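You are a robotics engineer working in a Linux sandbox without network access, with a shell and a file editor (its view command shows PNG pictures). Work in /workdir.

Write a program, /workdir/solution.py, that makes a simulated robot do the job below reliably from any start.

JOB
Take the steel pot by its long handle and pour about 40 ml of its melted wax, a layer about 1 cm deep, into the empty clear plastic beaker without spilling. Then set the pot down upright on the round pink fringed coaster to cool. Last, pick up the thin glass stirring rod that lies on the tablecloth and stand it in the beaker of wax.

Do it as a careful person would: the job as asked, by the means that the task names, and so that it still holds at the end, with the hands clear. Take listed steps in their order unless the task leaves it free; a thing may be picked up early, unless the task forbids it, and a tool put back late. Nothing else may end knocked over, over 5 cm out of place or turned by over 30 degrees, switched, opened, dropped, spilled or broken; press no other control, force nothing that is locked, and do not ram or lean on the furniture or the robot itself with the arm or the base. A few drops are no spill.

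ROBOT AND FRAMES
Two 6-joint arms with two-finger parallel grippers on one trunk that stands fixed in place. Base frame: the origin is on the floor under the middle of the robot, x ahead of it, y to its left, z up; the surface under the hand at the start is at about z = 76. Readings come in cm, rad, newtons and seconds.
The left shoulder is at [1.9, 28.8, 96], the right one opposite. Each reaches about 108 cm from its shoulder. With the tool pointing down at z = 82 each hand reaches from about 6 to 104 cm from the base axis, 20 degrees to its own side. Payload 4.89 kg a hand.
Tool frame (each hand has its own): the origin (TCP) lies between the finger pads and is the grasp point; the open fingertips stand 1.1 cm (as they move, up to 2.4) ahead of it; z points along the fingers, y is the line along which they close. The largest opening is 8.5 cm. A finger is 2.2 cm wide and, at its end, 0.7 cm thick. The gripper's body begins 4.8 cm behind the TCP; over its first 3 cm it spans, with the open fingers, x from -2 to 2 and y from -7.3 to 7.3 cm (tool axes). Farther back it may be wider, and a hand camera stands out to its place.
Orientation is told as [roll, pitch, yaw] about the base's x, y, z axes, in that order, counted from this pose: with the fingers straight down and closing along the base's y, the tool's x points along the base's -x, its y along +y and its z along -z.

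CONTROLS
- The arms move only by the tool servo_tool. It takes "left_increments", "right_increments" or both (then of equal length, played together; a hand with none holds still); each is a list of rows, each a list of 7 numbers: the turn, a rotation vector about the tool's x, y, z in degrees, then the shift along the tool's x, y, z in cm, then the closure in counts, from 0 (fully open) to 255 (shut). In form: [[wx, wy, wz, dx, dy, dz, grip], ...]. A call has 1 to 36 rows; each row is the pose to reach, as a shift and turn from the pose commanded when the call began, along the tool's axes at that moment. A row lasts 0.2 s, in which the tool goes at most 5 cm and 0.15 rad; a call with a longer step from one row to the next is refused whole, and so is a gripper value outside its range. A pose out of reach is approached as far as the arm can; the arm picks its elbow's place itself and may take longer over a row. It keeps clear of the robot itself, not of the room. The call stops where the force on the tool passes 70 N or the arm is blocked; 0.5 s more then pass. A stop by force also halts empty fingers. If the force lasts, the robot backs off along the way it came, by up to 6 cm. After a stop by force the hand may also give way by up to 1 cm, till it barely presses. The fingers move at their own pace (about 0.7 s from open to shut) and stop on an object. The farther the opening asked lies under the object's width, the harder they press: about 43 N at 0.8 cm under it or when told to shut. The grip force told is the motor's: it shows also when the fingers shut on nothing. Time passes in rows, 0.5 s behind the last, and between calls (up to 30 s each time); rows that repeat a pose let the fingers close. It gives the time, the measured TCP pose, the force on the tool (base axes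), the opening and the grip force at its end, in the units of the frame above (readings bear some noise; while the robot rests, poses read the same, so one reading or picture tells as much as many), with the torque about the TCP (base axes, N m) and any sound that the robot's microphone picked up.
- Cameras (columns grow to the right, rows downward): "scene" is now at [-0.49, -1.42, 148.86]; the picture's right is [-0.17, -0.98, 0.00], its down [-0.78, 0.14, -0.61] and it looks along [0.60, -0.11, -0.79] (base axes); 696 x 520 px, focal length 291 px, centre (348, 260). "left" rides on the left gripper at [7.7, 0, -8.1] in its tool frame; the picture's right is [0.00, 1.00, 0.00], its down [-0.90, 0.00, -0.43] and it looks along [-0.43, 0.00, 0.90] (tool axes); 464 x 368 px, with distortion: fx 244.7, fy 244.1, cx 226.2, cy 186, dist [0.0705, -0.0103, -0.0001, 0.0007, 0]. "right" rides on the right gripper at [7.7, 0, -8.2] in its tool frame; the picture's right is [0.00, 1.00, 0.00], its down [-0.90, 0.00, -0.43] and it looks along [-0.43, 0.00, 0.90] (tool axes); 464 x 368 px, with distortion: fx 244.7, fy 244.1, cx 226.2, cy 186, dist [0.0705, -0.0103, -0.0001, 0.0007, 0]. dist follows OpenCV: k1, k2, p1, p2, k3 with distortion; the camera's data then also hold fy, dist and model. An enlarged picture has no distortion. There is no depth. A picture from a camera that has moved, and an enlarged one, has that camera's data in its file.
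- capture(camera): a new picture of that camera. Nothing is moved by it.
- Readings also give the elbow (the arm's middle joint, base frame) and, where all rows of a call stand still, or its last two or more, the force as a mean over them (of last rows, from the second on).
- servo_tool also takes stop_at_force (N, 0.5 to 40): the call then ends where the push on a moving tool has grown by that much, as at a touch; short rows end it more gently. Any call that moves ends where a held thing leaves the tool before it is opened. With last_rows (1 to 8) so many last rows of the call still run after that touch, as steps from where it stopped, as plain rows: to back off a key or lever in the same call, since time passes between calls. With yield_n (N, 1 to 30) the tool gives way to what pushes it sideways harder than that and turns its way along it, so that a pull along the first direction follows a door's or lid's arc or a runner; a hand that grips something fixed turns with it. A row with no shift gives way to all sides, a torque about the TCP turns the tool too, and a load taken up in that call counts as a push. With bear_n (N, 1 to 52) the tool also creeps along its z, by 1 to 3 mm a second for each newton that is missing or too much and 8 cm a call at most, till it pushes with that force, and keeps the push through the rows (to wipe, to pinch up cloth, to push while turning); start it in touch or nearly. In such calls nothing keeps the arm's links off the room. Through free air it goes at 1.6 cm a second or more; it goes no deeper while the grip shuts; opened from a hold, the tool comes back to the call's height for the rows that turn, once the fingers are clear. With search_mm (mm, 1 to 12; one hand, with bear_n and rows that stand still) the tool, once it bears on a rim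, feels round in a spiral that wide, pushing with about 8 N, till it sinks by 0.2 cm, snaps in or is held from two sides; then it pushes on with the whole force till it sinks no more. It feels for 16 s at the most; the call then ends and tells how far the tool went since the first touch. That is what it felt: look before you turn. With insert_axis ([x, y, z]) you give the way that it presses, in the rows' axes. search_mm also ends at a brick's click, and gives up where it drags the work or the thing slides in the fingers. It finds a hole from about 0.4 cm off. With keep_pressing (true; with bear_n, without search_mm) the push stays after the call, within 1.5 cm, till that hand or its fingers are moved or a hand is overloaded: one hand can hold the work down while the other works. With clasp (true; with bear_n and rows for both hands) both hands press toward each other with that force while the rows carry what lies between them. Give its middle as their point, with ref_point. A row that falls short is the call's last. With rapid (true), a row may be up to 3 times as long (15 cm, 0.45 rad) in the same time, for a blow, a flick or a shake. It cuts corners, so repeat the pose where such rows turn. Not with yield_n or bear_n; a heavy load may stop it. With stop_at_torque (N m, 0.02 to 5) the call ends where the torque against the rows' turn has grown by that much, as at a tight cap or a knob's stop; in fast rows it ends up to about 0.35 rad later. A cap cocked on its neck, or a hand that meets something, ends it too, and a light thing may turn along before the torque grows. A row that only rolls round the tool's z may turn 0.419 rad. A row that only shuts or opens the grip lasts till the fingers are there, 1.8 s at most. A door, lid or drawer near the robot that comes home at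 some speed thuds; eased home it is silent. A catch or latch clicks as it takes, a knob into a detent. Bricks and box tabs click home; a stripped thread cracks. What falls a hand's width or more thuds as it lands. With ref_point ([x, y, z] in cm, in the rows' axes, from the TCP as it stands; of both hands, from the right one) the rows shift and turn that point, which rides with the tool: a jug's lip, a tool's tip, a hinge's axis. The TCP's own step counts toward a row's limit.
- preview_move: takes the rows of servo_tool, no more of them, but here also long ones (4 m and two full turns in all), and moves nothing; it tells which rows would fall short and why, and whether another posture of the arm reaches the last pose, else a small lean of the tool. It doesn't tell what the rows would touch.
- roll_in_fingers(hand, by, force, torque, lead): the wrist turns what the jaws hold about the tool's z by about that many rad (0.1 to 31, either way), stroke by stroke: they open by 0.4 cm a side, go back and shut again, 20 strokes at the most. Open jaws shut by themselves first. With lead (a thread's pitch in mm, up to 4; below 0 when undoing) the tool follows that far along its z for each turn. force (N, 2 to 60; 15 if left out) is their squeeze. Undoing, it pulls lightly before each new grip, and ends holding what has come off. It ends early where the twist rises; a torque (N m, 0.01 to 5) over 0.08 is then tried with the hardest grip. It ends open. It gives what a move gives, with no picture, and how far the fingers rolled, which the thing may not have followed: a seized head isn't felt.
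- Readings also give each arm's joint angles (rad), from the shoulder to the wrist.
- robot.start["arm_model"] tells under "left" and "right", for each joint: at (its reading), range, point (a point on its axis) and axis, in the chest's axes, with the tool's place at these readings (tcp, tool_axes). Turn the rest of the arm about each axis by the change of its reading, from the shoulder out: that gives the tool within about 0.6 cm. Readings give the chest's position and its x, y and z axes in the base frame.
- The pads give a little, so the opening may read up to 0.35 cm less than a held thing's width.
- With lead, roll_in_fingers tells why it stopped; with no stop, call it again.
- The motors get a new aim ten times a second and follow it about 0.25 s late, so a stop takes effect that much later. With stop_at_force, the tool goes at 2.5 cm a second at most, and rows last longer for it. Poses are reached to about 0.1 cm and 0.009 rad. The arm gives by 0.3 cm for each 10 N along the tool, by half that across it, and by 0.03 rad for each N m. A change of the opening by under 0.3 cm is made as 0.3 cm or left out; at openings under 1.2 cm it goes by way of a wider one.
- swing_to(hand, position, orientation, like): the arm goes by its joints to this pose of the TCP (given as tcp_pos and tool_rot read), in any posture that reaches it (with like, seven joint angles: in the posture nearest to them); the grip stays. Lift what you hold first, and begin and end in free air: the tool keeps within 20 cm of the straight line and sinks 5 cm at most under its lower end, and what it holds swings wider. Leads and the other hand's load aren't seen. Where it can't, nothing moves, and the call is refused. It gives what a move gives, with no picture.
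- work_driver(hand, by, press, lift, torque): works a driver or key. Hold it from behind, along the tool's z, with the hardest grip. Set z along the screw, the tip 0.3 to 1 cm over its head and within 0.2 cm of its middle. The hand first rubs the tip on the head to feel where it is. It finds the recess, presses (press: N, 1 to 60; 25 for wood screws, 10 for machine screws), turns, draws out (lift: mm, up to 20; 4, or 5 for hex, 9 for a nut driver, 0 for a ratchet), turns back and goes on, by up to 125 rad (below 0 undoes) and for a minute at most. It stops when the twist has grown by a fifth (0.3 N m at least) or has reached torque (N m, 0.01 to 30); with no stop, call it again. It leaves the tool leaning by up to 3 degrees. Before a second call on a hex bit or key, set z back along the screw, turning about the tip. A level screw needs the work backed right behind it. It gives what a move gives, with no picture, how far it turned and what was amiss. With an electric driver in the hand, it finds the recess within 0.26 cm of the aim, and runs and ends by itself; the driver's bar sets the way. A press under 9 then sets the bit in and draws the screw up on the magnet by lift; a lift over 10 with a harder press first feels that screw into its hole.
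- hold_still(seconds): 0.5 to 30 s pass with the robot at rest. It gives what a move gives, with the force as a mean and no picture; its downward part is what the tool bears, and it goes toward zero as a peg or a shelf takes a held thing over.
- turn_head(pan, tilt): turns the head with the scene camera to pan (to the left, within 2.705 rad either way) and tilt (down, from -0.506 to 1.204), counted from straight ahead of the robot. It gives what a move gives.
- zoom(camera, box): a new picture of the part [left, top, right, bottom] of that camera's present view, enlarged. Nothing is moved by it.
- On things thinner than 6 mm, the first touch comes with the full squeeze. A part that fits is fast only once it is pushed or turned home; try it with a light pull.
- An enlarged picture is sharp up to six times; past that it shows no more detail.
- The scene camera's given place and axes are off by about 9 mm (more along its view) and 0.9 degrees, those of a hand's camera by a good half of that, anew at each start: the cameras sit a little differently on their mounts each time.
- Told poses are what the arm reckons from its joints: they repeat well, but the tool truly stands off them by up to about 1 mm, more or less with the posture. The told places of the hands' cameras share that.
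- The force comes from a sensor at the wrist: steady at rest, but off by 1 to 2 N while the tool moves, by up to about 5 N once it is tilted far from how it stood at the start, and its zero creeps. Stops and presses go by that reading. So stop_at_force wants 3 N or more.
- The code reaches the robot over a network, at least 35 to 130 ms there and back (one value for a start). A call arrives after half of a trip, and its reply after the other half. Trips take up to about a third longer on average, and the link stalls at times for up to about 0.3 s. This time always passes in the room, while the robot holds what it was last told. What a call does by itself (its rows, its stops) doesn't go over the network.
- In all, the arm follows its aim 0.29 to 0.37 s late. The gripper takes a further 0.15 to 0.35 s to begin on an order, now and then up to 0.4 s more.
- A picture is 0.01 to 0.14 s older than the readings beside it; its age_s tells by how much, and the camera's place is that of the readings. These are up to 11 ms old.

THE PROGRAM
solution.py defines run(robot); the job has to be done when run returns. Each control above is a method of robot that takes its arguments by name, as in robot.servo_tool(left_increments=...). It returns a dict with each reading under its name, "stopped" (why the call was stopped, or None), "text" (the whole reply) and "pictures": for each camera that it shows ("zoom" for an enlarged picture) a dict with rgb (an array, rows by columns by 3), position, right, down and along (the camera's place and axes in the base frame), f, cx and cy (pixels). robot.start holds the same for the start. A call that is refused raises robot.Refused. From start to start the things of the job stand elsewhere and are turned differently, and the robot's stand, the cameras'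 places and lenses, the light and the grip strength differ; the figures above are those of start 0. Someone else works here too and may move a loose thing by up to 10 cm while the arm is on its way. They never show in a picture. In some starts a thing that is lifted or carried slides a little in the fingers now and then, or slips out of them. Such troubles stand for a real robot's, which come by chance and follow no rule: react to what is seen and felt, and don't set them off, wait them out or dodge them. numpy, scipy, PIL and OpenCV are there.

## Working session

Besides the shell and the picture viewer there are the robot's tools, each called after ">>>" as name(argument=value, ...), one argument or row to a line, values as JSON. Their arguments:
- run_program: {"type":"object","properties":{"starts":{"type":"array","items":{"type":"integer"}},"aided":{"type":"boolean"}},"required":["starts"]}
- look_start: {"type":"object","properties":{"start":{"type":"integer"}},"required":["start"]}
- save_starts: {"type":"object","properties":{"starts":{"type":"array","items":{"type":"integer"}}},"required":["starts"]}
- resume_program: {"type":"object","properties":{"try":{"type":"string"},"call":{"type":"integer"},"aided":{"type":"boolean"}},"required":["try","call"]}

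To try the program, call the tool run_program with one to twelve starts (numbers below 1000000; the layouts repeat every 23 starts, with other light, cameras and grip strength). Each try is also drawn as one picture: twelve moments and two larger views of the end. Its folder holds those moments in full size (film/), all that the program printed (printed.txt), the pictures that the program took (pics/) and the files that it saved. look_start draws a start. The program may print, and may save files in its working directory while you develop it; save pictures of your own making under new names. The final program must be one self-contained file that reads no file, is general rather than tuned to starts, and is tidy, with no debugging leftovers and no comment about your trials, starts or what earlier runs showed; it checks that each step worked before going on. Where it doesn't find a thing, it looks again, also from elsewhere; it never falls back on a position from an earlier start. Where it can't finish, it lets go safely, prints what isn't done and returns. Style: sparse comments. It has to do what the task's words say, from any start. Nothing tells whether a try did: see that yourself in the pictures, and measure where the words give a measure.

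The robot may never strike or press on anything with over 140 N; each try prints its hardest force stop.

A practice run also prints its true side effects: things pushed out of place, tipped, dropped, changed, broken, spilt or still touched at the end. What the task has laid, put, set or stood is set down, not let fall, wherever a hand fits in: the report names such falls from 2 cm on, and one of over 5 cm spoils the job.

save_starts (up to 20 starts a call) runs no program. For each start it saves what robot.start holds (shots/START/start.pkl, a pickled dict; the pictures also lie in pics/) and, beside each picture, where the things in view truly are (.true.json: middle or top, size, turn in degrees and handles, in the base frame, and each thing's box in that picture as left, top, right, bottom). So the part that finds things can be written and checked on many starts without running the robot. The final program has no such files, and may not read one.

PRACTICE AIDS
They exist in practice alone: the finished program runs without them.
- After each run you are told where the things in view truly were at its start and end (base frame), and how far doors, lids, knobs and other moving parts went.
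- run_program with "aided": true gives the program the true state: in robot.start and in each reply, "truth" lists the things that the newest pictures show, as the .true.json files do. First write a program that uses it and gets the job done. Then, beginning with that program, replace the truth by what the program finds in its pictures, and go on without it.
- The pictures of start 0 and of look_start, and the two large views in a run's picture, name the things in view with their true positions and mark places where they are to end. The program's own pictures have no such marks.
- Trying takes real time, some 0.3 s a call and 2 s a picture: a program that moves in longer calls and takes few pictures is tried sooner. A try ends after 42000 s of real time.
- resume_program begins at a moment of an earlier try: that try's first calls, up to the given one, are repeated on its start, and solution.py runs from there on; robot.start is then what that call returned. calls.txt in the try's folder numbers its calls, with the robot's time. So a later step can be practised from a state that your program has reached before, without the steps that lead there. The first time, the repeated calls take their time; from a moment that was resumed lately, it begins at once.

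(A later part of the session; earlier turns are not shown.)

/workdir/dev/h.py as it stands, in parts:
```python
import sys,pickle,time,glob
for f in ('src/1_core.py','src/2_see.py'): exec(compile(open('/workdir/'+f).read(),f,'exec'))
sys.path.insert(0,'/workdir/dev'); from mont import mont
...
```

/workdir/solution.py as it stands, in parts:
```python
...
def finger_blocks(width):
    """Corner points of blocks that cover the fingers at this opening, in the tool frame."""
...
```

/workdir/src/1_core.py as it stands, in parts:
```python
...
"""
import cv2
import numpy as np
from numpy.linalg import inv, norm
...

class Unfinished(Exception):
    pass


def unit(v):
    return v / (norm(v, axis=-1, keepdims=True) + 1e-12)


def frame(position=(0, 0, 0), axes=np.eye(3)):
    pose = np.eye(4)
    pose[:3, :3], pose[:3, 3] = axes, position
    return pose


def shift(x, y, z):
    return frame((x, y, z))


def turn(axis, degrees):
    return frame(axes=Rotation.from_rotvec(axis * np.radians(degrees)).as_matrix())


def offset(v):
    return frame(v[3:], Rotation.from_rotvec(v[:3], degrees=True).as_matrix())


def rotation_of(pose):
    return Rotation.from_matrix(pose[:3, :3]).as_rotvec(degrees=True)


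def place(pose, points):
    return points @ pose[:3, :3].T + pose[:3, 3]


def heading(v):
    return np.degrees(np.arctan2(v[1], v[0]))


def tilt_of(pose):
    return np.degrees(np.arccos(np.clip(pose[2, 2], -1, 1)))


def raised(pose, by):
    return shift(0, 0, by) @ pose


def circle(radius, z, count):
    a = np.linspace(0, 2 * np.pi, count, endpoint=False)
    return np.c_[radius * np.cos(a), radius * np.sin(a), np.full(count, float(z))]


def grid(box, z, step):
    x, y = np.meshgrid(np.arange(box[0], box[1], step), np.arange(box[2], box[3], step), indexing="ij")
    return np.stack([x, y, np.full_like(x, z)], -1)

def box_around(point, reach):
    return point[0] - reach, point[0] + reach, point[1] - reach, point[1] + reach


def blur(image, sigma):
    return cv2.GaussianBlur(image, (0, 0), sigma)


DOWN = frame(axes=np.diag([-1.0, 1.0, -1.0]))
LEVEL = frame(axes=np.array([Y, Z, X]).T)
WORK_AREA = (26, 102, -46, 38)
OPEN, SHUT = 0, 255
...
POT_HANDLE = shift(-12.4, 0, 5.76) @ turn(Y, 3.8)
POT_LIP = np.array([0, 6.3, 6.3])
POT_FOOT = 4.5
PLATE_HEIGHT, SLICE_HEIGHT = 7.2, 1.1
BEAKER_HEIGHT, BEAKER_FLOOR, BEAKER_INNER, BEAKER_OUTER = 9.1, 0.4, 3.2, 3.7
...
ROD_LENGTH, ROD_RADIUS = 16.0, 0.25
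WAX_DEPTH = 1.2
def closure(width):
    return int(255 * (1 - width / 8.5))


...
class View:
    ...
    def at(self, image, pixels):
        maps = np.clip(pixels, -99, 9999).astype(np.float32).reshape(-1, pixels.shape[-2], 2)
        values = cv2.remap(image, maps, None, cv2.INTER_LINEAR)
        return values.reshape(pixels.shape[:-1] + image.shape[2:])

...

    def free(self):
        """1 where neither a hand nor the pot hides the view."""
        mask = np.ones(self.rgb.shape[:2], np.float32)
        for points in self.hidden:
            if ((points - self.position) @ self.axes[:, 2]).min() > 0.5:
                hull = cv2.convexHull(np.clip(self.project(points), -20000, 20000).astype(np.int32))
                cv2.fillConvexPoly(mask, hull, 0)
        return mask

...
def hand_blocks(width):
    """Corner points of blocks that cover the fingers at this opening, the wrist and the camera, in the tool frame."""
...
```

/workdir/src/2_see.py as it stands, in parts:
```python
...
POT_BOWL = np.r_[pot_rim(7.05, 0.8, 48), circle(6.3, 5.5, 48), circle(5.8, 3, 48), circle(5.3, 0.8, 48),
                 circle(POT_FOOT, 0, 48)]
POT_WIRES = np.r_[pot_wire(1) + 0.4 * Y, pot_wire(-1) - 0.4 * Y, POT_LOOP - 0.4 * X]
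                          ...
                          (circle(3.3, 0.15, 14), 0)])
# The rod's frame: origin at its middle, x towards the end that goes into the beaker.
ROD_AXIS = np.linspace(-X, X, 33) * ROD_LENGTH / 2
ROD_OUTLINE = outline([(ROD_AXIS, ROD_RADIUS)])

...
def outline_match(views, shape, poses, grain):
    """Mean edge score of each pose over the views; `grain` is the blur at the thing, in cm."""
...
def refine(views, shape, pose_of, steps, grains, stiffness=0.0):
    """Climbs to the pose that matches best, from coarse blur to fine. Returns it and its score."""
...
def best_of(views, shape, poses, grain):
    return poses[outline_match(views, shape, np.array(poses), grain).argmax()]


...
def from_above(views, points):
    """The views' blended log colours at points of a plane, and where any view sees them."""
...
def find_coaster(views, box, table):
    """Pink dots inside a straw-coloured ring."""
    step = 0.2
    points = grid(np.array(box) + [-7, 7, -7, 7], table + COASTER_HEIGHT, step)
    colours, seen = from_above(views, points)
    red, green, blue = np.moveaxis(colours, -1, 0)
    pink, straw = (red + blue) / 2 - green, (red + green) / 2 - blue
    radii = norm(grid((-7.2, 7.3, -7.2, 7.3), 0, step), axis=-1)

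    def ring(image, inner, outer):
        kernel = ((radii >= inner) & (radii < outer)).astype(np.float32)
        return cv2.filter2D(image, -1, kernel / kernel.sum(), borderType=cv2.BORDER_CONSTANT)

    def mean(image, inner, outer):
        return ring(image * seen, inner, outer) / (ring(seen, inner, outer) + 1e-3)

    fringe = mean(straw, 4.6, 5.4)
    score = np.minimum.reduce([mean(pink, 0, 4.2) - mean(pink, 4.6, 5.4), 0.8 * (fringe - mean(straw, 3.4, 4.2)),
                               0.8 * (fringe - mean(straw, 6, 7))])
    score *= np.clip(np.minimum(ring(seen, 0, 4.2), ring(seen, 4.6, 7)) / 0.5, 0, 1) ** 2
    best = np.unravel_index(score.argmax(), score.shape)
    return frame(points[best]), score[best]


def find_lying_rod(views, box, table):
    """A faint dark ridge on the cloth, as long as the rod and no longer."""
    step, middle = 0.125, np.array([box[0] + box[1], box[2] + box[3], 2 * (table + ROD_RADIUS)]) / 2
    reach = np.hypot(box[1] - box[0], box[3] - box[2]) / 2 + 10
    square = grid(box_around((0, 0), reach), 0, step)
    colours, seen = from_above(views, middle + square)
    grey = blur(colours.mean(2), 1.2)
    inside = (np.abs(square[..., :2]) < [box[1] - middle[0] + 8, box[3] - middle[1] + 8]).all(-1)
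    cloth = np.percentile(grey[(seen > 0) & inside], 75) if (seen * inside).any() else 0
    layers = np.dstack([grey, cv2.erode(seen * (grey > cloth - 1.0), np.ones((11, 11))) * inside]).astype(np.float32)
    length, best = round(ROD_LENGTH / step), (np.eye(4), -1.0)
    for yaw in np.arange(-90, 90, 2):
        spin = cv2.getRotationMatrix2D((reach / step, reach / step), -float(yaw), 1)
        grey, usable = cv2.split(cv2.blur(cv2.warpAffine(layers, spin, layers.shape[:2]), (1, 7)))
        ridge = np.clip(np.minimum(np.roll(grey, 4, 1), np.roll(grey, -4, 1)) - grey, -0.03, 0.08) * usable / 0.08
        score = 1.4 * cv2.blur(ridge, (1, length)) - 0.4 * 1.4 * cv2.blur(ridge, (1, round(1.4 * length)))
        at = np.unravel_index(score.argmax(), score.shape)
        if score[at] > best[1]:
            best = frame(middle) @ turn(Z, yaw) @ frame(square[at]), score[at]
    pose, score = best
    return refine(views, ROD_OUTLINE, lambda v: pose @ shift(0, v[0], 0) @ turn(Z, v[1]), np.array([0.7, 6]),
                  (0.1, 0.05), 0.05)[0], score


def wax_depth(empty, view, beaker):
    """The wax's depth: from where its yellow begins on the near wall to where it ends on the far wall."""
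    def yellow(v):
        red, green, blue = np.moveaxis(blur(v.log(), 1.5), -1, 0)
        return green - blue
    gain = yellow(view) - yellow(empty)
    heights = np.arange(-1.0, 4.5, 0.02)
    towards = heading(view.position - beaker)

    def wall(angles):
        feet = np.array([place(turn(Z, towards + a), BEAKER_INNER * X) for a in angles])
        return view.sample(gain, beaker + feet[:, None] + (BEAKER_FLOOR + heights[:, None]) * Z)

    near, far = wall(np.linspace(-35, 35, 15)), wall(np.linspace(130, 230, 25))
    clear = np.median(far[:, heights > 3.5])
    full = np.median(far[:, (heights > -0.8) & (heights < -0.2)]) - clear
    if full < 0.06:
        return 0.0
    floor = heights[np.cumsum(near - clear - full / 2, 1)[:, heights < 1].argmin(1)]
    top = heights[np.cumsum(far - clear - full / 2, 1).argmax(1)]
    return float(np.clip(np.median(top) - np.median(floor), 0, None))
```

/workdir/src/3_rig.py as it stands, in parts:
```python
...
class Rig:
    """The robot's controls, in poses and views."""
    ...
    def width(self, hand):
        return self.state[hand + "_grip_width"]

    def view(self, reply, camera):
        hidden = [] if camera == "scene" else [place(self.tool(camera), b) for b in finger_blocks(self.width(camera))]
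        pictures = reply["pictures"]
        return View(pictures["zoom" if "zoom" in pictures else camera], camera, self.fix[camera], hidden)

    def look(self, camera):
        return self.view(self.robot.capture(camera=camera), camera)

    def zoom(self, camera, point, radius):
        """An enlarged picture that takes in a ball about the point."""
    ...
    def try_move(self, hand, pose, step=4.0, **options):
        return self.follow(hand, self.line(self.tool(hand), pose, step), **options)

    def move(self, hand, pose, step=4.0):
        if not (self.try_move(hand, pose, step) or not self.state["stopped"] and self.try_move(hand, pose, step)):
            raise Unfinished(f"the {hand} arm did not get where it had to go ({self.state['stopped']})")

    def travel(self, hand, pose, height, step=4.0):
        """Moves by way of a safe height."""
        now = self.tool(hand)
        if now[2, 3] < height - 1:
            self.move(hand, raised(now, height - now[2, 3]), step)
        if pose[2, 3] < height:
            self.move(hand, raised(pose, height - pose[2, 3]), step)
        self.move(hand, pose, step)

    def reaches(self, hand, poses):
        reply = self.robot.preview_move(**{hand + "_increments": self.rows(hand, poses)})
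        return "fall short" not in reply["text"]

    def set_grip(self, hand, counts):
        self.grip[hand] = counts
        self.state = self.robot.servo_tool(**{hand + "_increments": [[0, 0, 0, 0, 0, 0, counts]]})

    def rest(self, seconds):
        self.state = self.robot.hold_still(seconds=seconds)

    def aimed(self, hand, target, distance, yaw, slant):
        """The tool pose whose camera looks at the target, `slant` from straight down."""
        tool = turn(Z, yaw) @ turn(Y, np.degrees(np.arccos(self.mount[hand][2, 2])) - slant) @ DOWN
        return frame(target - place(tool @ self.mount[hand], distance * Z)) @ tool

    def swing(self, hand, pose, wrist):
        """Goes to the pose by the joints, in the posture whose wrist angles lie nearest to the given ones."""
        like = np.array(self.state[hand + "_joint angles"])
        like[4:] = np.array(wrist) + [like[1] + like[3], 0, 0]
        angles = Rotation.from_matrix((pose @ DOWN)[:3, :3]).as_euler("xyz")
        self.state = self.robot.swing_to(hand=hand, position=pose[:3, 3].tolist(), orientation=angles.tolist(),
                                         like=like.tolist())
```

```bash
cd /workdir; python3 - <<'E'
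s=open('src/1_core.py').read()
s=s.replace("import cv2\n","import copy\n\nimport cv2\n",1)
s=s.replace('''    def free(self):''','''    def without(self, blocks):
        view = copy.copy(self)
        view.hidden, view.cache = self.hidden + blocks, {}
        return view

    def free(self):''')
s=s.replace('''def raised(pose, by):
    return shift(0, 0, by) @ pose
''','''def raised(pose, by):
    return shift(0, 0, by) @ pose


def at_height(pose, z):
    return raised(pose, z - pose[2, 3])


def gap(points, others):
    """The least distance, seen from above, between two sets of points."""
    return norm(np.reshape(points, (-1, 1, 3))[..., :2] - np.reshape(others, (-1, 3))[:, :2], axis=-1).min()
''')
open('src/1_core.py','w').write(s)

s=open('src/2_see.py').read()
s=s.replace("x towards the end that goes into the beaker.","x towards the end that is gripped.")
s=s.replace('''    best = np.unravel_index(score.argmax(), score.shape)
    return frame(points[best]), score[best]
''','''    margin = round(7 / step)
    score, points = score[margin:-margin, margin:-margin], points[margin:-margin, margin:-margin]
    best = np.unravel_index(score.argmax(), score.shape)
    return frame(points[best]), score[best]
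''')
s=s.replace('''        score = 1.4 * cv2.blur(ridge, (1, length)) - 0.4 * 1.4 * cv2.blur(ridge, (1, round(1.4 * length)))
''','''        score = 1.4 * cv2.blur(ridge, (1, length)) - 0.56 * cv2.blur(ridge, (1, round(1.4 * length)))
        score *= np.clip(cv2.blur(plain, (33, length)) / 0.45, 0, 1)
''')
s=s.replace('''    layers = np.dstack([grey, cv2.erode(seen * (grey > cloth - 1.0), np.ones((11, 11))) * inside]).astype(np.float32)
''','''    usable = cv2.erode(seen * (grey > cloth - 1.0), np.ones((11, 11))) * inside
    plain = usable * (cv2.morphologyEx(grey, cv2.MORPH_GRADIENT, np.ones((5, 5))) < 0.07)
    layers = np.dstack([grey, usable, plain]).astype(np.float32)
''').replace("grey, usable = cv2.split(","grey, usable, plain = cv2.split(")
s=s.replace('''def wax_depth(''','''def fit_held_rod(views, guess):
    """The rod may have swung about the point where it is pinched."""
    def moved(v):
        return guess @ ROD_PINCH @ turn(Y, v[0]) @ shift(0, v[2], v[1]) @ inv(ROD_PINCH)

    swings = [moved([angle, z, 0]) for angle in np.arange(-36, 36.1, 0.75) for z in (-0.4, -0.2, 0, 0.2, 0.4)]
    guess = best_of(views, ROD_OUTLINE, swings, 0.08)
    return refine(views, ROD_OUTLINE, moved, np.array([5, 1, 1]), (0.08, 0.05), 0.05)


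def find_standing_rod(views, beaker):
    """The rod leans from the beaker's floor over its rim, to any side."""
    def leaning(v):
        return beaker @ turn(Z, v[0]) @ shift(-2.9, v[2], BEAKER_FLOOR + ROD_RADIUS) @ turn(Y, v[1] - 90) @ shift(8, 0, 0)

    options = np.array([(side, lean, aside) for side in range(0, 360, 3) for lean in (31, 33, 35) for aside in (-0.5, 0, 0.5)])
    start = options[outline_match(views, ROD_OUTLINE, np.array([leaning(v) for v in options]), 0.1).argmax()]
    return refine(views, ROD_OUTLINE, lambda v: leaning(start + v), np.array([10, 5, 1]), (0.1, 0.05), 0.02)


def wax_depth(''')
s=s.replace("ROD_OUTLINE = outline","ROD_PINCH = shift(5.0, 0, 0)\nROD_OUTLINE = outline")
open('src/2_see.py','w').write(s)

s=open('src/3_rig.py').read()
s=s.replace('''        hidden = [] if camera == "scene" else [place(self.tool(camera), b) for b in finger_blocks(self.width(camera))]
''','''        hidden = [place(self.tool(hand), block) for hand in self.grip for block in hand_blocks(self.width(hand))]
''')
open('src/3_rig.py','w').write(s)
E
cat > src/4_job.py <<'E'
# ---------------------------------------------------------------- the job

PARKED = {"left": shift(48, 42, 115) @ DOWN, "right": shift(48, -52, 112) @ DOWN}
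FINDERS = {"pot": (find_pot, 0.48), "beaker": (find_beaker, 0.42), "coaster": (find_coaster, 0.045),
           "rod": (find_lying_rod, 0.5)}
HAND_AXIS = np.linspace(2 * Z, -30 * Z, 17)
HANDLE_OPENING = 4.5


def handle_grasp(angle):
    """One finger above the handle and one below; gripped by its edges, the flat handle would roll over."""
    towards_tail = 0.08 * max(0, 45 - angle)
    return POT_HANDLE @ shift(-towards_tail, 0, 0) @ turn(Z, angle) @ LEVEL @ shift(0, 0, -0.2)


def handle_poses(pot, held, lean):
    """The tool holding a standing pot, and around its handle with open fingers.

    Near the table a level hand doesn't fit, so the hand leans and the pot rocks onto the far edge of its foot.
    """
    upright = pot @ inv(held)
    edge = frame(pot[:3, 3]) @ turn(Z, heading(upright[:3, 2])) @ shift(POT_FOOT, 0, 0)
    holding = edge @ turn(Y, lean) @ inv(edge) @ upright
    return holding, frame(upright[:3, 3] + min(lean / 10, 1.0) * Z, holding[:3, :3])


def drawn_back(tool, by):
    return frame(-by * unit(tool[:3, 2] * [1, 1, 0])) @ tool


class Job:
    def __init__(self, robot):
        self.rig, self.table = Rig(robot), 76.0
        self.at = {}
        self.carried = self.held = self.home = None

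    def point(self, name):
        return self.at[name][:3, 3]

    # ------------------------------------------------------------ looking

    def survey(self):
        return [self.rig.zoom("scene", np.array([x, y, self.table]), radius)
                for x, y, radius in ((47, -25, 20), (47, 10, 20), (80, -18, 24), (80, 18, 24))]

    def get_ready(self):
        """Lines up the three cameras on the tablecloth's pattern, then finds the things."""
        rig = self.rig
        views = [rig.wide["left"], rig.wide["right"]]
        for hand in ("right", "left"):
            rig.move(hand, PARKED[hand])
        rig.turn_head(-0.05, 0.85)
        scene = self.survey()
        for spot in ([58, -14, self.table], [62, -22, self.table]):
            for hand, aims in (("right", ((40, 15, 30), (25, -25, 0), (30, 70, 45))), ("left", ((40, -30, 35), (26, -70, 15)))):
                for aim in aims:
                    rig.move(hand, rig.aimed(hand, np.array(spot), *aim))
                    views.append(rig.look(hand))
                rig.move(hand, PARKED[hand])
            result = calibrate(views + scene, (30, 88, -46, 16), self.table)
            if result:
                break
        else:
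            raise Unfinished("the cameras could not be lined up")
        rig.fix, self.table = result
        for name in FINDERS:
            self.search(name, scene)

    def find(self, name, views, box):
        """Looks for the thing in the box, and notes its pose if it is there."""
        if name != "pot" and "pot" in self.at:
            views = [view.without([place(self.at["pot"], part) for part in (POT_BOWL, POT_WIRES)]) for view in views]
        finder, least = FINDERS[name]
        pose, score = finder(views, box, self.table)
        if score > least:
            self.at[name] = pose
        return score > least

    def search(self, name, scene):
        """Looks over the whole table; with the left hand's camera too, if the head's doesn't show the thing."""
        if self.find(name, scene, WORK_AREA):
            return
        for spot in ((78, 10), (55, 5), (70, -8), (50, -12)):
            self.watch(np.array([*spot, self.table]), distance=50)
            scene = self.survey()
            if self.find(name, scene + [self.rig.look("left")], WORK_AREA):
                return
        raise Unfinished(f"the {name} was not found")

    def watch(self, point, distance=42, slant=40, swing=0):
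        """Points the left hand's camera at the point, from the left."""
        rig = self.rig
        pose = rig.aimed("left", point, distance, heading(point - [40, 75, 0]) + swing, slant)
        rig.travel("left", pose, self.table + 26, exact=False)

    def near(self, name, camera):
        middle = self.point(name) + (3 * Z if name in ("pot", "beaker") else 0)
        views = [self.rig.zoom(one, middle, 17) for one in ("scene", camera)]
        return self.find(name, views, box_around(middle, 11.5))

    def shifted(self, name, camera="left"):
        """Finds the thing anew and tells how far it has moved since it was last seen."""
        marks = {"pot": POT_WIRES, "rod": ROD_AXIS[[0, -1]]}.get(name, np.zeros((1, 3)))
        before = place(self.at[name], marks)
        if not self.near(name, camera):
            self.make_room()
            if not self.near(name, camera):
                self.search(name, self.survey())
            return np.inf
        now = place(self.at[name], marks)
        return min(norm((order - before)[:, :2], axis=1).max() for order in (now, now[::-1]))

    def make_room(self):
        """Takes the right hand up and out of the cameras' way."""
        tool = self.rig.tool("right")
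        if self.carried is None and tool[2, 2] > -0.5:
            tool = drawn_back(tool, 6)
            self.rig.move("right", tool, 1.5)
        self.rig.move("right", shift(0, -6, 0) @ at_height(tool, max(tool[2, 3], self.table + 24)), 2)
        if self.carried:
            self.at[self.carried] = self.rig.tool("right") @ self.held

    # ------------------------------------------------------------ the pot

    def track(self, views=None):
        """Measures how the carried thing sits in the fingers. Returns how far it has slid."""
        rig, name = self.rig, self.carried
        guess = rig.tool("right") @ self.held
        if rig.width("right") < 0.2:
            self.carried = None
            raise Slipped(f"the {name} slipped out of the fingers")
        middle, radius = (place(guess, np.array([-4, 0, 4])), 14) if name == "pot" else (guess[:3, 3], 10)
        views = views or [rig.zoom(camera, middle, radius) for camera in ("scene", "left")]
        pose, score = (fit_held_pot if name == "pot" else fit_held_rod)(views, guess)
        self.at[name] = pose if score > 0.36 else guess
        self.held = inv(rig.tool("right")) @ self.at[name]
        return score > 0.36

    def carry(self, poses, step=None, **options):
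        """Moves the carried thing to a pose, or through a list of them."""
        rig = self.rig
        tools = np.array(poses) @ inv(self.held)
        arrived = rig.try_move("right", tools, step, **options) if step else rig.follow("right", tools, **options)
        self.at[self.carried] = rig.tool("right") @ self.held
        if rig.width("right") < 0.2:
            name, self.carried = self.carried, None
            raise Slipped(f"the {name} slipped out of the fingers")
        if not arrived and not options and norm(rig.tool("right")[:3, 3] - tools.reshape(-1, 4, 4)[-1, :3, 3]) > 1:
            raise Unfinished(f"the right arm did not get where it had to go ({rig.state['stopped']})")
        return arrived

    def carrying_height(self):
        return self.table + SLICE_HEIGHT + BEAKER_HEIGHT + 3

    def take_pot(self):
        rig = self.rig
        for _ in range(5):
            self.watch(place(self.at["pot"], np.array([-7, 0, 6])))
            self.shifted("pot")
            angle = max((58, 46, 35, 25), key=lambda angle: min(
                10.5, gap(place(self.at["pot"] @ handle_grasp(angle), HAND_AXIS), self.point("beaker"))))
            held = inv(handle_grasp(angle))
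            lean = 10 if self.point("pot")[2] < self.table + 3 else 0
            holding, around = handle_poses(self.at["pot"], held, lean)
            before = drawn_back(around, 8)
            rig.grip["right"] = closure(HANDLE_OPENING)
            rig.turn_wrist_over(at_height(drawn_back(before, 8), self.table + 27))
            rig.travel("right", before, self.table + 20)
            if self.shifted("pot") > 1.0:
                self.make_room()
                continue
            holding, around = handle_poses(self.at["pot"], held, lean)
            rig.move("right", drawn_back(around, 5), 1.5)
            if not rig.try_move("right", around, 1.0, stop_at_force=6) or self.shifted("pot") > 0.6:
                self.make_room()
                continue
            rig.grip_along("right", holding, 0)
            if 0.25 < rig.width("right") < 0.9:
                self.carried, self.held, self.home = "pot", held, self.at["pot"]
                self.carry(raised(holding @ held, 2), 0.6)
                if self.track():
                    self.carry(at_height(self.home, self.carrying_height()), 1.2)
                    return
                self.carry(holding @ held, 0.6, stop_at_force=6)
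                self.carried = None
            rig.grip_along("right", around, HANDLE_OPENING)
            self.make_room()
        raise Unfinished("the pot's handle could not be gripped")

    def pouring(self, tilt):
        """The pot's pose at this tilt, its lip over the beaker and as low as it clears the rim."""
        beaker, facing = self.point("beaker"), turn(Z, -10)
        pose = facing @ turn(X, -tilt)
        pose = frame(beaker + place(facing, -0.6 * Y) - place(pose, POT_LIP)) @ pose
        bowl = place(pose, POT_BOWL)
        aside = np.maximum(norm((bowl - beaker)[:, :2], axis=1) - BEAKER_OUTER, 0)
        lowest = np.where(aside < 1.4, beaker[2] + BEAKER_HEIGHT + np.sqrt(np.maximum(1.4 ** 2 - aside ** 2, 0)),
                          self.table + 6)
        return raised(pose, (lowest - bowl[:, 2]).max())

    def tilt_pot(self, start, end, step):
        count = int(np.ceil(abs(end - start) / step))
        self.carry([self.pouring(tilt) for tilt in np.linspace(start, end, count + 1)[1:]])

    def watch_beaker(self):
        self.watch(self.point("beaker") + 8 * Z, distance=28, slant=70, swing=10)

    def bring_pot_to_beaker(self):
        for _ in range(5):
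            self.carry(at_height(self.pouring(0), self.carrying_height()), 1.5)
            self.watch(self.point("beaker") + 6 * Z)
            self.track()
            if self.shifted("beaker") > 2:
                continue
            self.watch_beaker()
            if self.shifted("beaker") < 2:
                self.carry(self.pouring(0), 0.8)
                return
            self.watch(self.point("beaker") + 6 * Z)
        raise Unfinished("the beaker did not stay in one place")

    def pour(self):
        """Tilts a little at a time and reads the level after each step."""
        rig = self.rig
        self.bring_pot_to_beaker()
        self.track()
        self.tilt_pot(0, 24, 2)
        self.track()
        self.shifted("beaker")
        beaker = self.point("beaker")
        empty = rig.zoom("left", beaker + 2 * Z, 5)
        tilt, depth = 24, 0.0
        while depth < WAX_DEPTH - 0.08 and tilt < 85:
            step = 3.0 if depth == 0 else np.clip(3.5 * (WAX_DEPTH - depth), 0.5, 1.5)
            self.tilt_pot(tilt, tilt + step, step / 3.01)
            tilt += step
            self.track()
            depth = wax_depth(empty, rig.zoom("left", beaker + 2 * Z, 5), beaker)
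        self.tilt_pot(tilt, tilt - 12, 3)
        rig.rest(2)
        depth = wax_depth(empty, rig.zoom("left", beaker + 2 * Z, 5), beaker)
        self.tilt_pot(tilt - 12, 0, 3)
        self.carry(at_height(self.at["pot"], self.carrying_height()), 1.2)
        return depth

    def standing_place(self, spot):
        """A pose of the pot on the spot that the arm reaches and that keeps the handle off the other things."""
        def merit(option):
            pot = frame(spot) @ turn(Z, option[0])
            parts = np.r_[place(pot, np.r_[POT_WIRES, [10 * X]]), place(pot @ inv(self.held), HAND_AXIS)]
            room = min(gap(parts, self.point("beaker")) - BEAKER_OUTER, gap(parts, self.home[:3, 3]) - 7, 5)
            rod = min(gap(place(pot, POT_WIRES), place(self.at["rod"], ROD_AXIS)), 9)
            return 3 * room + rod - abs(option[0] + 10) / 15 - option[1] / 2

        for yaw, lean in sorted(((yaw, lean) for yaw in range(-70, 51, 10) for lean in (10, 16, 22)), key=merit)[::-1]:
            pot = frame(spot) @ turn(Z, yaw)
            holding, around = handle_poses(pot, self.held, lean)
            path = [at_height(holding, self.table + 19), holding, around, drawn_back(around, 5.5)]
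            if self.rig.reaches("right", path + [at_height(path[-1], self.table + 24)]):
                return yaw, lean
        raise Unfinished("the coaster is out of reach")

    def release_pot(self, pot, lean):
        rig = self.rig
        holding, around = handle_poses(pot, self.held, lean)
        self.carry(raised(holding @ self.held, 0.8), 0.8)
        self.carry(raised(holding @ self.held, -0.1), 0.25, stop_at_force=5)
        rig.grip_along("right", around, HANDLE_OPENING)
        self.carried, self.at["pot"] = None, pot
        rig.move("right", drawn_back(around, 5.5), 1.2)
        rig.move("right", at_height(rig.tool("right"), self.table + 24), 3)

    def set_pot_on_coaster(self):
        for _ in range(6):
            if not self.carried:
                self.take_pot()
            self.carry(at_height(self.at["pot"], self.carrying_height()), 1.5)
            self.watch(self.point("coaster") + 4 * Z, distance=46, slant=46)
            self.shifted("coaster")
            yaw, lean = self.standing_place(self.point("coaster"))
            for height in (self.carrying_height() - self.table, 4):
                holding = handle_poses(self.at["coaster"] @ turn(Z, yaw), self.held, lean)[0]
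                self.carry(raised(holding @ self.held, height), 1.5)
                self.track()
                if self.shifted("coaster") > 1.5:
                    break
            else:
                self.release_pot(self.at["coaster"] @ turn(Z, yaw), lean)
                if self.pot_on_coaster():
                    return
        raise Unfinished("the pot does not stand on the coaster")

    def pot_on_coaster(self):
        """The pot hides a coaster that it stands on, so one that is seen has been moved away."""
        self.shifted("pot")
        self.near("coaster", "left")
        return gap(self.point("pot"), self.point("coaster")) < 2.0 and self.point("pot")[2] < self.table + 1.2

    # ------------------------------------------------------------ the rod

    def rod_grasp(self):
        """Picks the end and the lean that leave the hand most room. Returns the rod's pose and the grasp on it."""
        obstacles = np.r_[place(self.at["pot"], np.r_[POT_BOWL, POT_WIRES, [[9.7, 0, 6]]]),
                          place(self.at["beaker"], circle(BEAKER_OUTER, BEAKER_HEIGHT, 12))]
        hand = np.array([(x, y, z) for x in (-2, 2) for y, z in ((-2.5, 2), (2.5, 2), (-5, -2), (5, -2), (-6.8, -5), (6.8, -5))]
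                        + [(9.5, y, -7) for y in (-2, 2)])

        def merit(option):
            rod, grasp = option
            room = norm(place(rod @ grasp, hand)[:, None] - obstacles, axis=-1).min()
            return min(room, 4) - abs(heading(rod[:3, 0]) - 20) / 200 + 10 * (grasp[0, 2] ** 2 * -1)

        grasps = [ROD_PINCH @ turn(Y, lean) @ DOWN @ turn(Z, 180) @ shift(0, 0, -2.35) for lean in (0, 12, -12)]
        return max(((self.at["rod"] @ turn(Z, flip), grasp) for flip in (0, 180) for grasp in grasps), key=merit)

    def take_rod(self):
        rig = self.rig
        for _ in range(6):
            rod, grasp = self.rod_grasp()
            rig.grip["right"] = OPEN
            rig.turn_to("right", raised(rod @ grasp, 16), self.table + 24)
            if self.shifted("rod", "right") > 2:
                continue
            rig.grip["right"] = closure(2.6)
            for height in (6, 0.7):
                rod = max((self.at["rod"] @ turn(Z, flip) for flip in (0, 180)), key=lambda pose: pose[:3, 0] @ rod[:3, 0])
                rig.move("right", raised(rod @ grasp, height), 2)
                if height > 1 and self.shifted("rod", "right") > 1.5:
                    break
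            else:
                rig.try_move("right", raised(rod @ grasp, -0.7), 0.1, stop_at_force=3)
                rig.move("right", raised(rig.tool("right"), 0.1), 0.5)
                rig.set_grip("right", SHUT)
                if 0.2 < rig.width("right") < 0.8:
                    self.carried, self.held, self.home = "rod", inv(rig.tool("right")) @ rod, rod
                    self.carry(raised(rod, 3), 1)
                    return
                rig.set_grip("right", closure(2.6))
        raise Unfinished("the rod could not be gripped")

    def leaning(self, across, lean, height):
        """The rod's pose with its tip this far across the beaker and above its floor."""
        return self.at["beaker"] @ turn(Z, 35) @ shift(across, 0, BEAKER_FLOOR + ROD_RADIUS + height) \
            @ turn(Y, lean - 90) @ shift(ROD_LENGTH / 2, 0, 0)

    def put_rod_in_beaker(self):
        rig = self.rig
        self.carry(at_height(self.at["rod"], self.table + 12), 2.5)
        self.watch_beaker()
        self.shifted("beaker")
        above = BEAKER_HEIGHT + 2
        rig.turn_to("right", self.leaning(0, 20, above) @ inv(self.held), self.table + 14)
        for _ in range(5):
            self.carry(self.leaning(0, 20, above), 2)
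            before = self.held
            seen = self.track()
            if self.shifted("beaker") > 2:
                self.watch_beaker()
            elif seen and norm((before - self.held)[:3, 3]) < 0.5:
                break
        else:
            raise Unfinished("the rod could not be lined up with the beaker")
        self.carry(self.leaning(0, 20, above), 1)
        self.carry(self.leaning(-0.9, 20, 5), 1, stop_at_force=5)
        self.track()
        self.carry(self.leaning(-1.9, 25, 1.5), 0.8, stop_at_force=4)
        self.carry(self.leaning(-2.1, 27, 0.25), 0.2, stop_at_force=3)
        rig.set_grip("right", closure(3))
        self.carried = None
        rig.move("right", rig.tool("right") @ shift(0, 0, -8), 1.5)

    def rod_in_beaker(self):
        self.shifted("beaker")
        views = [self.rig.zoom(camera, self.point("beaker") + 7 * Z, 10) for camera in ("scene", "left")]
        return find_standing_rod(views, self.at["beaker"])[1] > 0.4

    def stand_rod(self):
        for _ in range(4):
            try:
                self.take_rod()
                self.put_rod_in_beaker()
            except Slipped as slip:
                print(slip)
            self.rig.turn_to("right", PARKED["right"] @ turn(Z, 180), self.table + 28)
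            self.watch_beaker()
            if self.rod_in_beaker():
                return
            self.search("rod", self.survey())
        raise Unfinished("the rod does not stand in the beaker")


def run(robot):
    job = Job(robot)
    job.get_ready()
    job.take_pot()
    print(job.pour())
    job.set_pot_on_coaster()
    job.rig.travel("left", PARKED["left"], job.table + 26)
    job.stand_rod()
    job.rig.travel("left", PARKED["left"], job.table + 26)
E
python3 - <<'E'
s=open('/workdir/src/1_core.py').read()
s=s.replace('''class Unfinished(Exception):
    pass
''','''class Unfinished(Exception):
    pass


class Slipped(Unfinished):
    pass
''')
open('/workdir/src/1_core.py','w').write(s)
s=open('/workdir/src/3_rig.py').read()
a=s.index('    def travel('); b=s.index('    def reaches(')
s=s[:a]+'''    def travel(self, hand, pose, height, exact=True):
        """Moves by way of a safe height."""
        now = self.tool(hand)
        if norm(now - pose) < 0.5:
            return
        stops = [at_height(now, height)] if now[2, 3] < height - 1 else []
        stops += [at_height(pose, height)] if pose[2, 3] < height - 1 else []
        for stop in stops + [pose]:
            if exact:
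                self.move(hand, stop)
            else:
                self.try_move(hand, stop)

    def turn_to(self, hand, pose, height):
        """Like travel, but a wide turn goes by way of the hand's forward heading, within the wrist's range."""
        now = self.tool(hand)
        start, end = (heading(np.cross(Z, tool[:3, 1])) for tool in (now, pose))
        if max(now[2, 2], pose[2, 2]) < -0.3 and abs(start - end) > 150:
            halfway = turn(Z, (start + end) / 2) @ DOWN @ turn(Z, 180)
            self.travel(hand, at_height(frame((now[:3, 3] + pose[:3, 3]) / 2) @ halfway, max(height, now[2, 3])), height)
        self.travel(hand, pose, height)

'''+s[b:]
s=s.replace('''    def rest(self''','''    def grip_along(self, hand, pose, width):
        """Opens or shuts the fingers little by little on the way to the pose."""
        now, start = self.tool(hand), self.grip[hand]
        self.grip[hand] = closure(width)
        way, spin = pose[:3, 3] - now[:3, 3], rotation_of(inv(now) @ pose)
        shares = np.linspace(0.1, 1, 10)
        rows = self.rows(hand, [frame(share * way) @ now @ offset(np.r_[share * spin, 0, 0, 0]) for share in shares])
        for row, share in zip(rows, shares):
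            row[6] = round(start + share * (self.grip[hand] - start))
        self.state = self.robot.servo_tool(**{hand + "_increments": rows + rows[-1:] * 3})

    def turn_head(self, pan, tilt):
        self.state = self.robot.turn_head(pan=pan, tilt=tilt)
        self.wide["scene"] = self.look("scene")

    def rest(self''')
a=s.index('    def swing(')
s=s[:a]+'''    def turn_wrist_over(self, pose):
        """Brings the right arm, at this pose, into the posture that has the wrist above a level tool."""
        like = np.array(self.state["right_joint angles"])
        if like[5] > 0:
            like[4:] = like[1] + like[3] - np.pi / 2, -np.pi / 2, -np.pi / 2
            angles = Rotation.from_matrix((pose @ DOWN)[:3, :3]).as_euler("xyz")
            self.state = self.robot.swing_to(hand="right", position=pose[:3, 3].tolist(), orientation=angles.tolist(),
                                             like=like.tolist())


'''
open('/workdir/src/3_rig.py','w').write(s)
E
cat > dev/wrap.py <<'E'


# ======== dev wrapper
import pickle, time, traceback
SKIP_POUR=@SKIP@; OVERRIDE=@OVER@
LOG=[]; FINDS=[]; TAG=['start']; TRUTH={}; JOB=[None]
NAMES={'pot':'melting pot','beaker':'plastic beaker','coaster':'fringed coaster','rod':'glass stirring rod'}
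def P(*a): print(f"[{JOB[0].rig.state['time_s']:.0f}]" if JOB[0] else '',*a)
_view=Rig.view
def view(self, reply, camera):
    v=_view(self,reply,camera)
    pic=reply['pictures']['zoom' if 'zoom' in reply['pictures'] else camera]
    tr={t['name']:t for t in reply.get('truth',[]) if t['name'] in NAMES.values()}
    for n,t in tr.items():
        o=TRUTH.get(n); j=JOB[0]
        if o and norm(np.array(o['centre'])-t['centre'])>0.25 and not(j and j.carried and NAMES[j.carried]==n): P('  MOVED',n,o['centre'],'->',t['centre'],o['yaw'],t['yaw'],t['tilt'],'at',TAG[0],'tcp',self.tool('right')[:3,3].round(0))
    TRUTH.update(tr); v.index=len(LOG)
    pic=dict(pic); pic['rgb']=cv2.imencode('.png',pic['rgb'])[1]
    LOG.append(dict(tag=TAG[0],camera=camera,pic=pic,hidden=v.hidden,truth=dict(TRUTH),fresh=list(tr),t=self.state['time_s'],tools={h:self.tool(h) for h in ('left','right')},width={h:self.width(h) for h in ('left','right')}))
    return v
Rig.view=view
def true(name):
    t=TRUTH.get(NAMES[name])
    if t is None: return None
    if name=='pot': return frame([*t['centre'][:2],t['foot_top_z'][0]])@turn(Z,t['yaw']+90)@shift(5,0,0)
    if name=='beaker': return frame([*t['centre'][:2],t['foot_top_z'][0]])
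    if name=='coaster': return frame([*t['centre'][:2],76.4])
    return frame([*t['centre'][:2],76.25])@turn(Z,t['yaw']+90)
def r1(x,k=1): return np.round(x,k).tolist()
def wrap_finder(name):
    f,least=FINDERS[name]
    def g(views,box,table):
        t0=time.process_time(); pose,score=f(views,box,table); T=true(name); msg=''
        FINDS.append(dict(kind=name,views=[v.index for v in views],hidden=[v.hidden for v in views],box=box,true=T,pose=pose,score=score,tag=TAG[0]))
        if T is not None:
            e=pose[:3,3]-T[:3,3]; a=heading((inv(T)@pose)[:3,0]); a=(a+90)%180-90 if name=='rod' else a
            bad=norm(e)>(2 if box==WORK_AREA else 1) or abs(a)>5 or score<=least
            hiddenc=name=='coaster' and JOB[0].carried is None and gap(JOB[0].point('pot'),T[:3,3])<3
            msg=f'err {r1(e)} {a:.1f}'+(' (under pot)' if hiddenc else ' BAD' if bad else '')
        P(' find',name,f'{score:.3f}',msg or r1(pose[:3,3]),f'{time.process_time()-t0:.1f}s' if time.process_time()-t0>5 else '')
        if OVERRIDE and T is not None and bad and not hiddenc: return T,1.0
        return pose,score
    FINDERS[name]=(g,least)
for n in list(FINDERS): wrap_finder(n)
def wrap_fit(fn,name):
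    f=globals()[fn]
    def g(views,guess):
        pose,score=f(views,guess); j=JOB[0]; t=TRUTH.get(NAMES[name]); msg=''
        FINDS.append(dict(kind=fn,views=[v.index for v in views],guess=guess,pose=pose,score=score,true=t,tag=TAG[0]))
        c=place(pose,np.array([-5,0,3.25])) if name=='pot' else pose[:3,3]
        if t: msg=f"err {r1(c-t['centre'])} tilt {tilt_of(pose) if name=='pot' else np.degrees(np.arccos(pose[2,0])):.1f}/{t['tilt']}"
        if fn=='fit_held_pot':
            d=inv(POT_HANDLE)@handle_grasp(58)@inv(j.rig.tool('right'))@pose@POT_HANDLE; msg+=f' slide {r1(rotation_of(d))} {r1(d[:3,3],2)}'
        if fn=='fit_held_rod':
            d=inv(guess@ROD_PINCH)@pose@ROD_PINCH; msg+=f' change {r1(rotation_of(d))} {r1(d[:3,3],2)}'
        P(' ',fn,f'{score:.2f}',msg,'w',j.rig.width('right'))
        return pose,score
    globals()[fn]=g
wrap_fit('fit_held_pot','pot'); wrap_fit('fit_held_rod','rod'); wrap_fit('find_standing_rod','rod')
_wd=wax_depth
def wax_depth(empty,view,beaker):
    d=_wd(empty,view,beaker); j=JOB[0]; FINDS.append(dict(kind='depth',views=[empty.index,view.index],beaker=beaker,depth=d,tag=TAG[0])); P(f"  depth {d:.2f} at {tilt_of(j.at['pot']):.1f}"); return d
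_cal=calibrate
def calibrate(*a):
    r=_cal(*a); P('cal',r and ({k:r1(v,2) for k,v in r[0].items()},round(r[1],2)))
    if r: LOG.append(dict(tag='fix',fix=r[0],table=r[1]))
    return r
def wrap_method(n):
    f=getattr(Job,n)
    def g(self,*a,**k):
        JOB[0]=self; old=TAG[0]; TAG[0]=n; P(n)
        try:
            r=f(self,*a,**k)
            if r is not None and n!='rod_grasp': P(n,'->',r)
            return r
        finally: TAG[0]=old
    setattr(Job,n,g)
if SKIP_POUR:
    def pour(self):
        self.bring_pot_to_beaker(); self.track(); self.tilt_pot(0,20,2); self.track(); self.shifted('beaker'); self.tilt_pot(20,0,3)
        self.carry(at_height(self.at["pot"], self.carrying_height()), 1.2); return 1.2
    Job.pour=pour
for n in ('get_ready','search','make_room','take_pot','pour','standing_place','release_pot','set_pot_on_coaster','pot_on_coaster','take_rod','put_rod_in_beaker','rod_in_beaker'):
    if hasattr(Job,n): wrap_method(n)
_follow=Rig.follow
def follow(self,hand,poses,base=None,**o):
    ok=_follow(self,hand,poses,base,**o)
    if not ok: P('  !',hand,self.state['stopped'],'miss',r1(self.tool(hand)[:3,3]-poses[-1][:3,3],2),r1(norm(rotation_of(inv(poses[-1])@self.tool(hand)))),'at',r1(self.tool(hand)[:3,3],2),'F',self.state[hand+'_wrist_force'])
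    return ok
Rig.follow=follow
_run=run
def run(robot):
    t0=time.time()
    try: _run(robot)
    finally:
        P('wall',round(time.time()-t0),'cpu',round(time.process_time()),{k:(v['centre'],v['yaw'],v['tilt']) for k,v in TRUTH.items()})
        pickle.dump(LOG,open('log.pkl','wb')); pickle.dump(FINDS,open('finds.pkl','wb'))
E
cat > dev/mk.sh <<'E'
#!/bin/bash
# mk.sh skip_pour override
cd /workdir; cat src/1_core.py src/2_see.py src/3_rig.py src/4_job.py > solution.py
if [ -n "$1" ]; then sed "s/@SKIP@/$1/; s/@OVER@/$2/" dev/wrap.py >> solution.py; fi
python3 -c "import solution"; python3 -m pyflakes solution.py 2>/dev/null | head
E
chmod +x dev/mk.sh; dev/mk.sh 1 1; python3 dev/f1.py | grep -E "^(rod|coaster|absent)"
```

```text
coaster [('survey', 's'), ('survey', 's'), ('survey', 's')] err [-0.    0.1  -0.03] 0.0 score 0.1 t 0.2
rod [('survey', 's'), ('survey', 's'), ('survey', 's')] err [-0.26  0.08 -0.03] 0.3 score 0.797 t 3.2
absent
coaster [('survey', 's'), ('survey', 's'), ('survey', 's')] err [40.2  22.9  -0.03] 0.0 score 0.026 t 0.1
rod [('survey', 's'), ('survey', 's'), ('survey', 's')] err [ 0.42 13.08 -0.03] 73.6 score 0.357 t 2.0
rod [('survey', 's'), ('survey', 's'), ('survey', 's')] err [ 38.09 -19.98  -0.03] 80.2 score 0.536 t 2.2
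coaster [('cal', 'r')] err [ 0.    0.2  -0.03] 0.0 score 0.091 t 0.0
coaster [('cal', 'r')] err [ 0.    0.2  -0.03] 0.0 score 0.096 t 0.0
coaster [('coaster', 's')] err [ 0.    0.2  -0.03] 0.0 score 0.104 t 0.0
coaster [('above', 'l')] err [ 0.    0.2  -0.03] 0.0 score 0.088 t 0.0
coaster [('above', 's')] err [ 0.    0.2  -0.03] 0.0 score 0.041 t 0.0
coaster [('above4', 'l')] err [ 0.    0.2  -0.03] 0.0 score 0.074 t 0.0
coaster [('above4', 's')] err [ 0.2   0.2  -0.03] 0.0 score 0.027 t 0.0
coaster [('placed', 'l')] err [ 1.8  -8.4  -0.03] 0.0 score 0.025 t 0.0
rod [('cal', 'r')] err [ 5.53  0.24 -0.03] -1.3 score 0.613 t 0.5
rod [('cal', 'r')] err [ 0.02  0.16 -0.03] 0.9 score 0.73 t 0.5
rod [('cal', 'r')] err [ 1.15 -0.12 -0.03] -2.5 score 0.528 t 0.5
rod [('cal', 'l')] err [ 5.53 -0.27 -0.03] -2.3 score 0.487 t 0.5
rod [('survey', 's')] err [-1.6   0.08 -0.03] 0.1 score 0.857 t 0.4
```

```bash
cd /workdir; python3 - <<'E'
s=open('src/2_see.py').read()
a=s.index("    pose, score = best\n"); b=s.index("def fit_held_rod")
s=s[:a]+'''    pose, score = best
    for _ in range(2):
        pose = centred_on_rod(views, pose)
        pose = refine(views, ROD_OUTLINE, lambda v: pose @ shift(0, v[0], 0) @ turn(Z, v[1]), np.array([0.7, 6]),
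                      (0.1, 0.05), 0.02)[0]
    return pose, score


def centred_on_rod(views, pose):
    """Slides the pose along the rod to where it covers most of the dark ridge. Printed leaves count for nothing."""
    along = np.arange(-15, 15, 0.1)
    strip = np.stack(np.broadcast_arrays(along[:, None], np.array([-0.6, -0.2, 0, 0.2, 0.6]), 0.0), -1)
    colours, seen = from_above(views, place(pose, strip))
    grey, green = colours.mean(2), colours @ [-0.5, 1, -0.5]
    ridge = grey[:, [0, 4]].mean(1) - grey[:, 1:4].mean(1)
    bare = seen.min(1) * (cv2.blur(green, (1, 5)).max(1) < np.percentile(green, 30) + 0.035)
    cover = np.convolve(np.clip(ridge / 0.04 - 1, -1, 1) * bare, np.ones(round(ROD_LENGTH / 0.1)), "same")
    cover[np.abs(along) > 7] = -np.inf
    return pose @ shift(along[cover > cover.max() - 2].mean(), 0, 0)


'''+s[b:]
open('src/2_see.py','w').write(s)
E
dev/mk.sh 1 1; python3 dev/f1.py | grep -E "^(rod|absent)"
```

```text
rod [('survey', 's'), ('survey', 's'), ('survey', 's')] err [-0.01  0.07 -0.03] 0.2 score 0.797 t 3.2
absent
rod [('survey', 's'), ('survey', 's'), ('survey', 's')] err [ 0.69 14.22 -0.03] 74.7 score 0.357 t 2.2
rod [('survey', 's'), ('survey', 's'), ('survey', 's')] err [ 37.51 -22.98  -0.03] 82.3 score 0.536 t 2.1
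rod [('cal', 'r')] err [ 0.13  0.22 -0.03] -0.5 score 0.613 t 0.5
rod [('cal', 'r')] err [-0.03  0.14 -0.03] 1.1 score 0.73 t 0.4
rod [('cal', 'r')] err [-4.8   0.08 -0.03] -0.9 score 0.528 t 0.4
rod [('cal', 'l')] err [ 0.23  0.5  -0.03] -2.0 score 0.487 t 0.4
rod [('survey', 's')] err [-0.05  0.07 -0.03] 0.2 score 0.857 t 0.4
```

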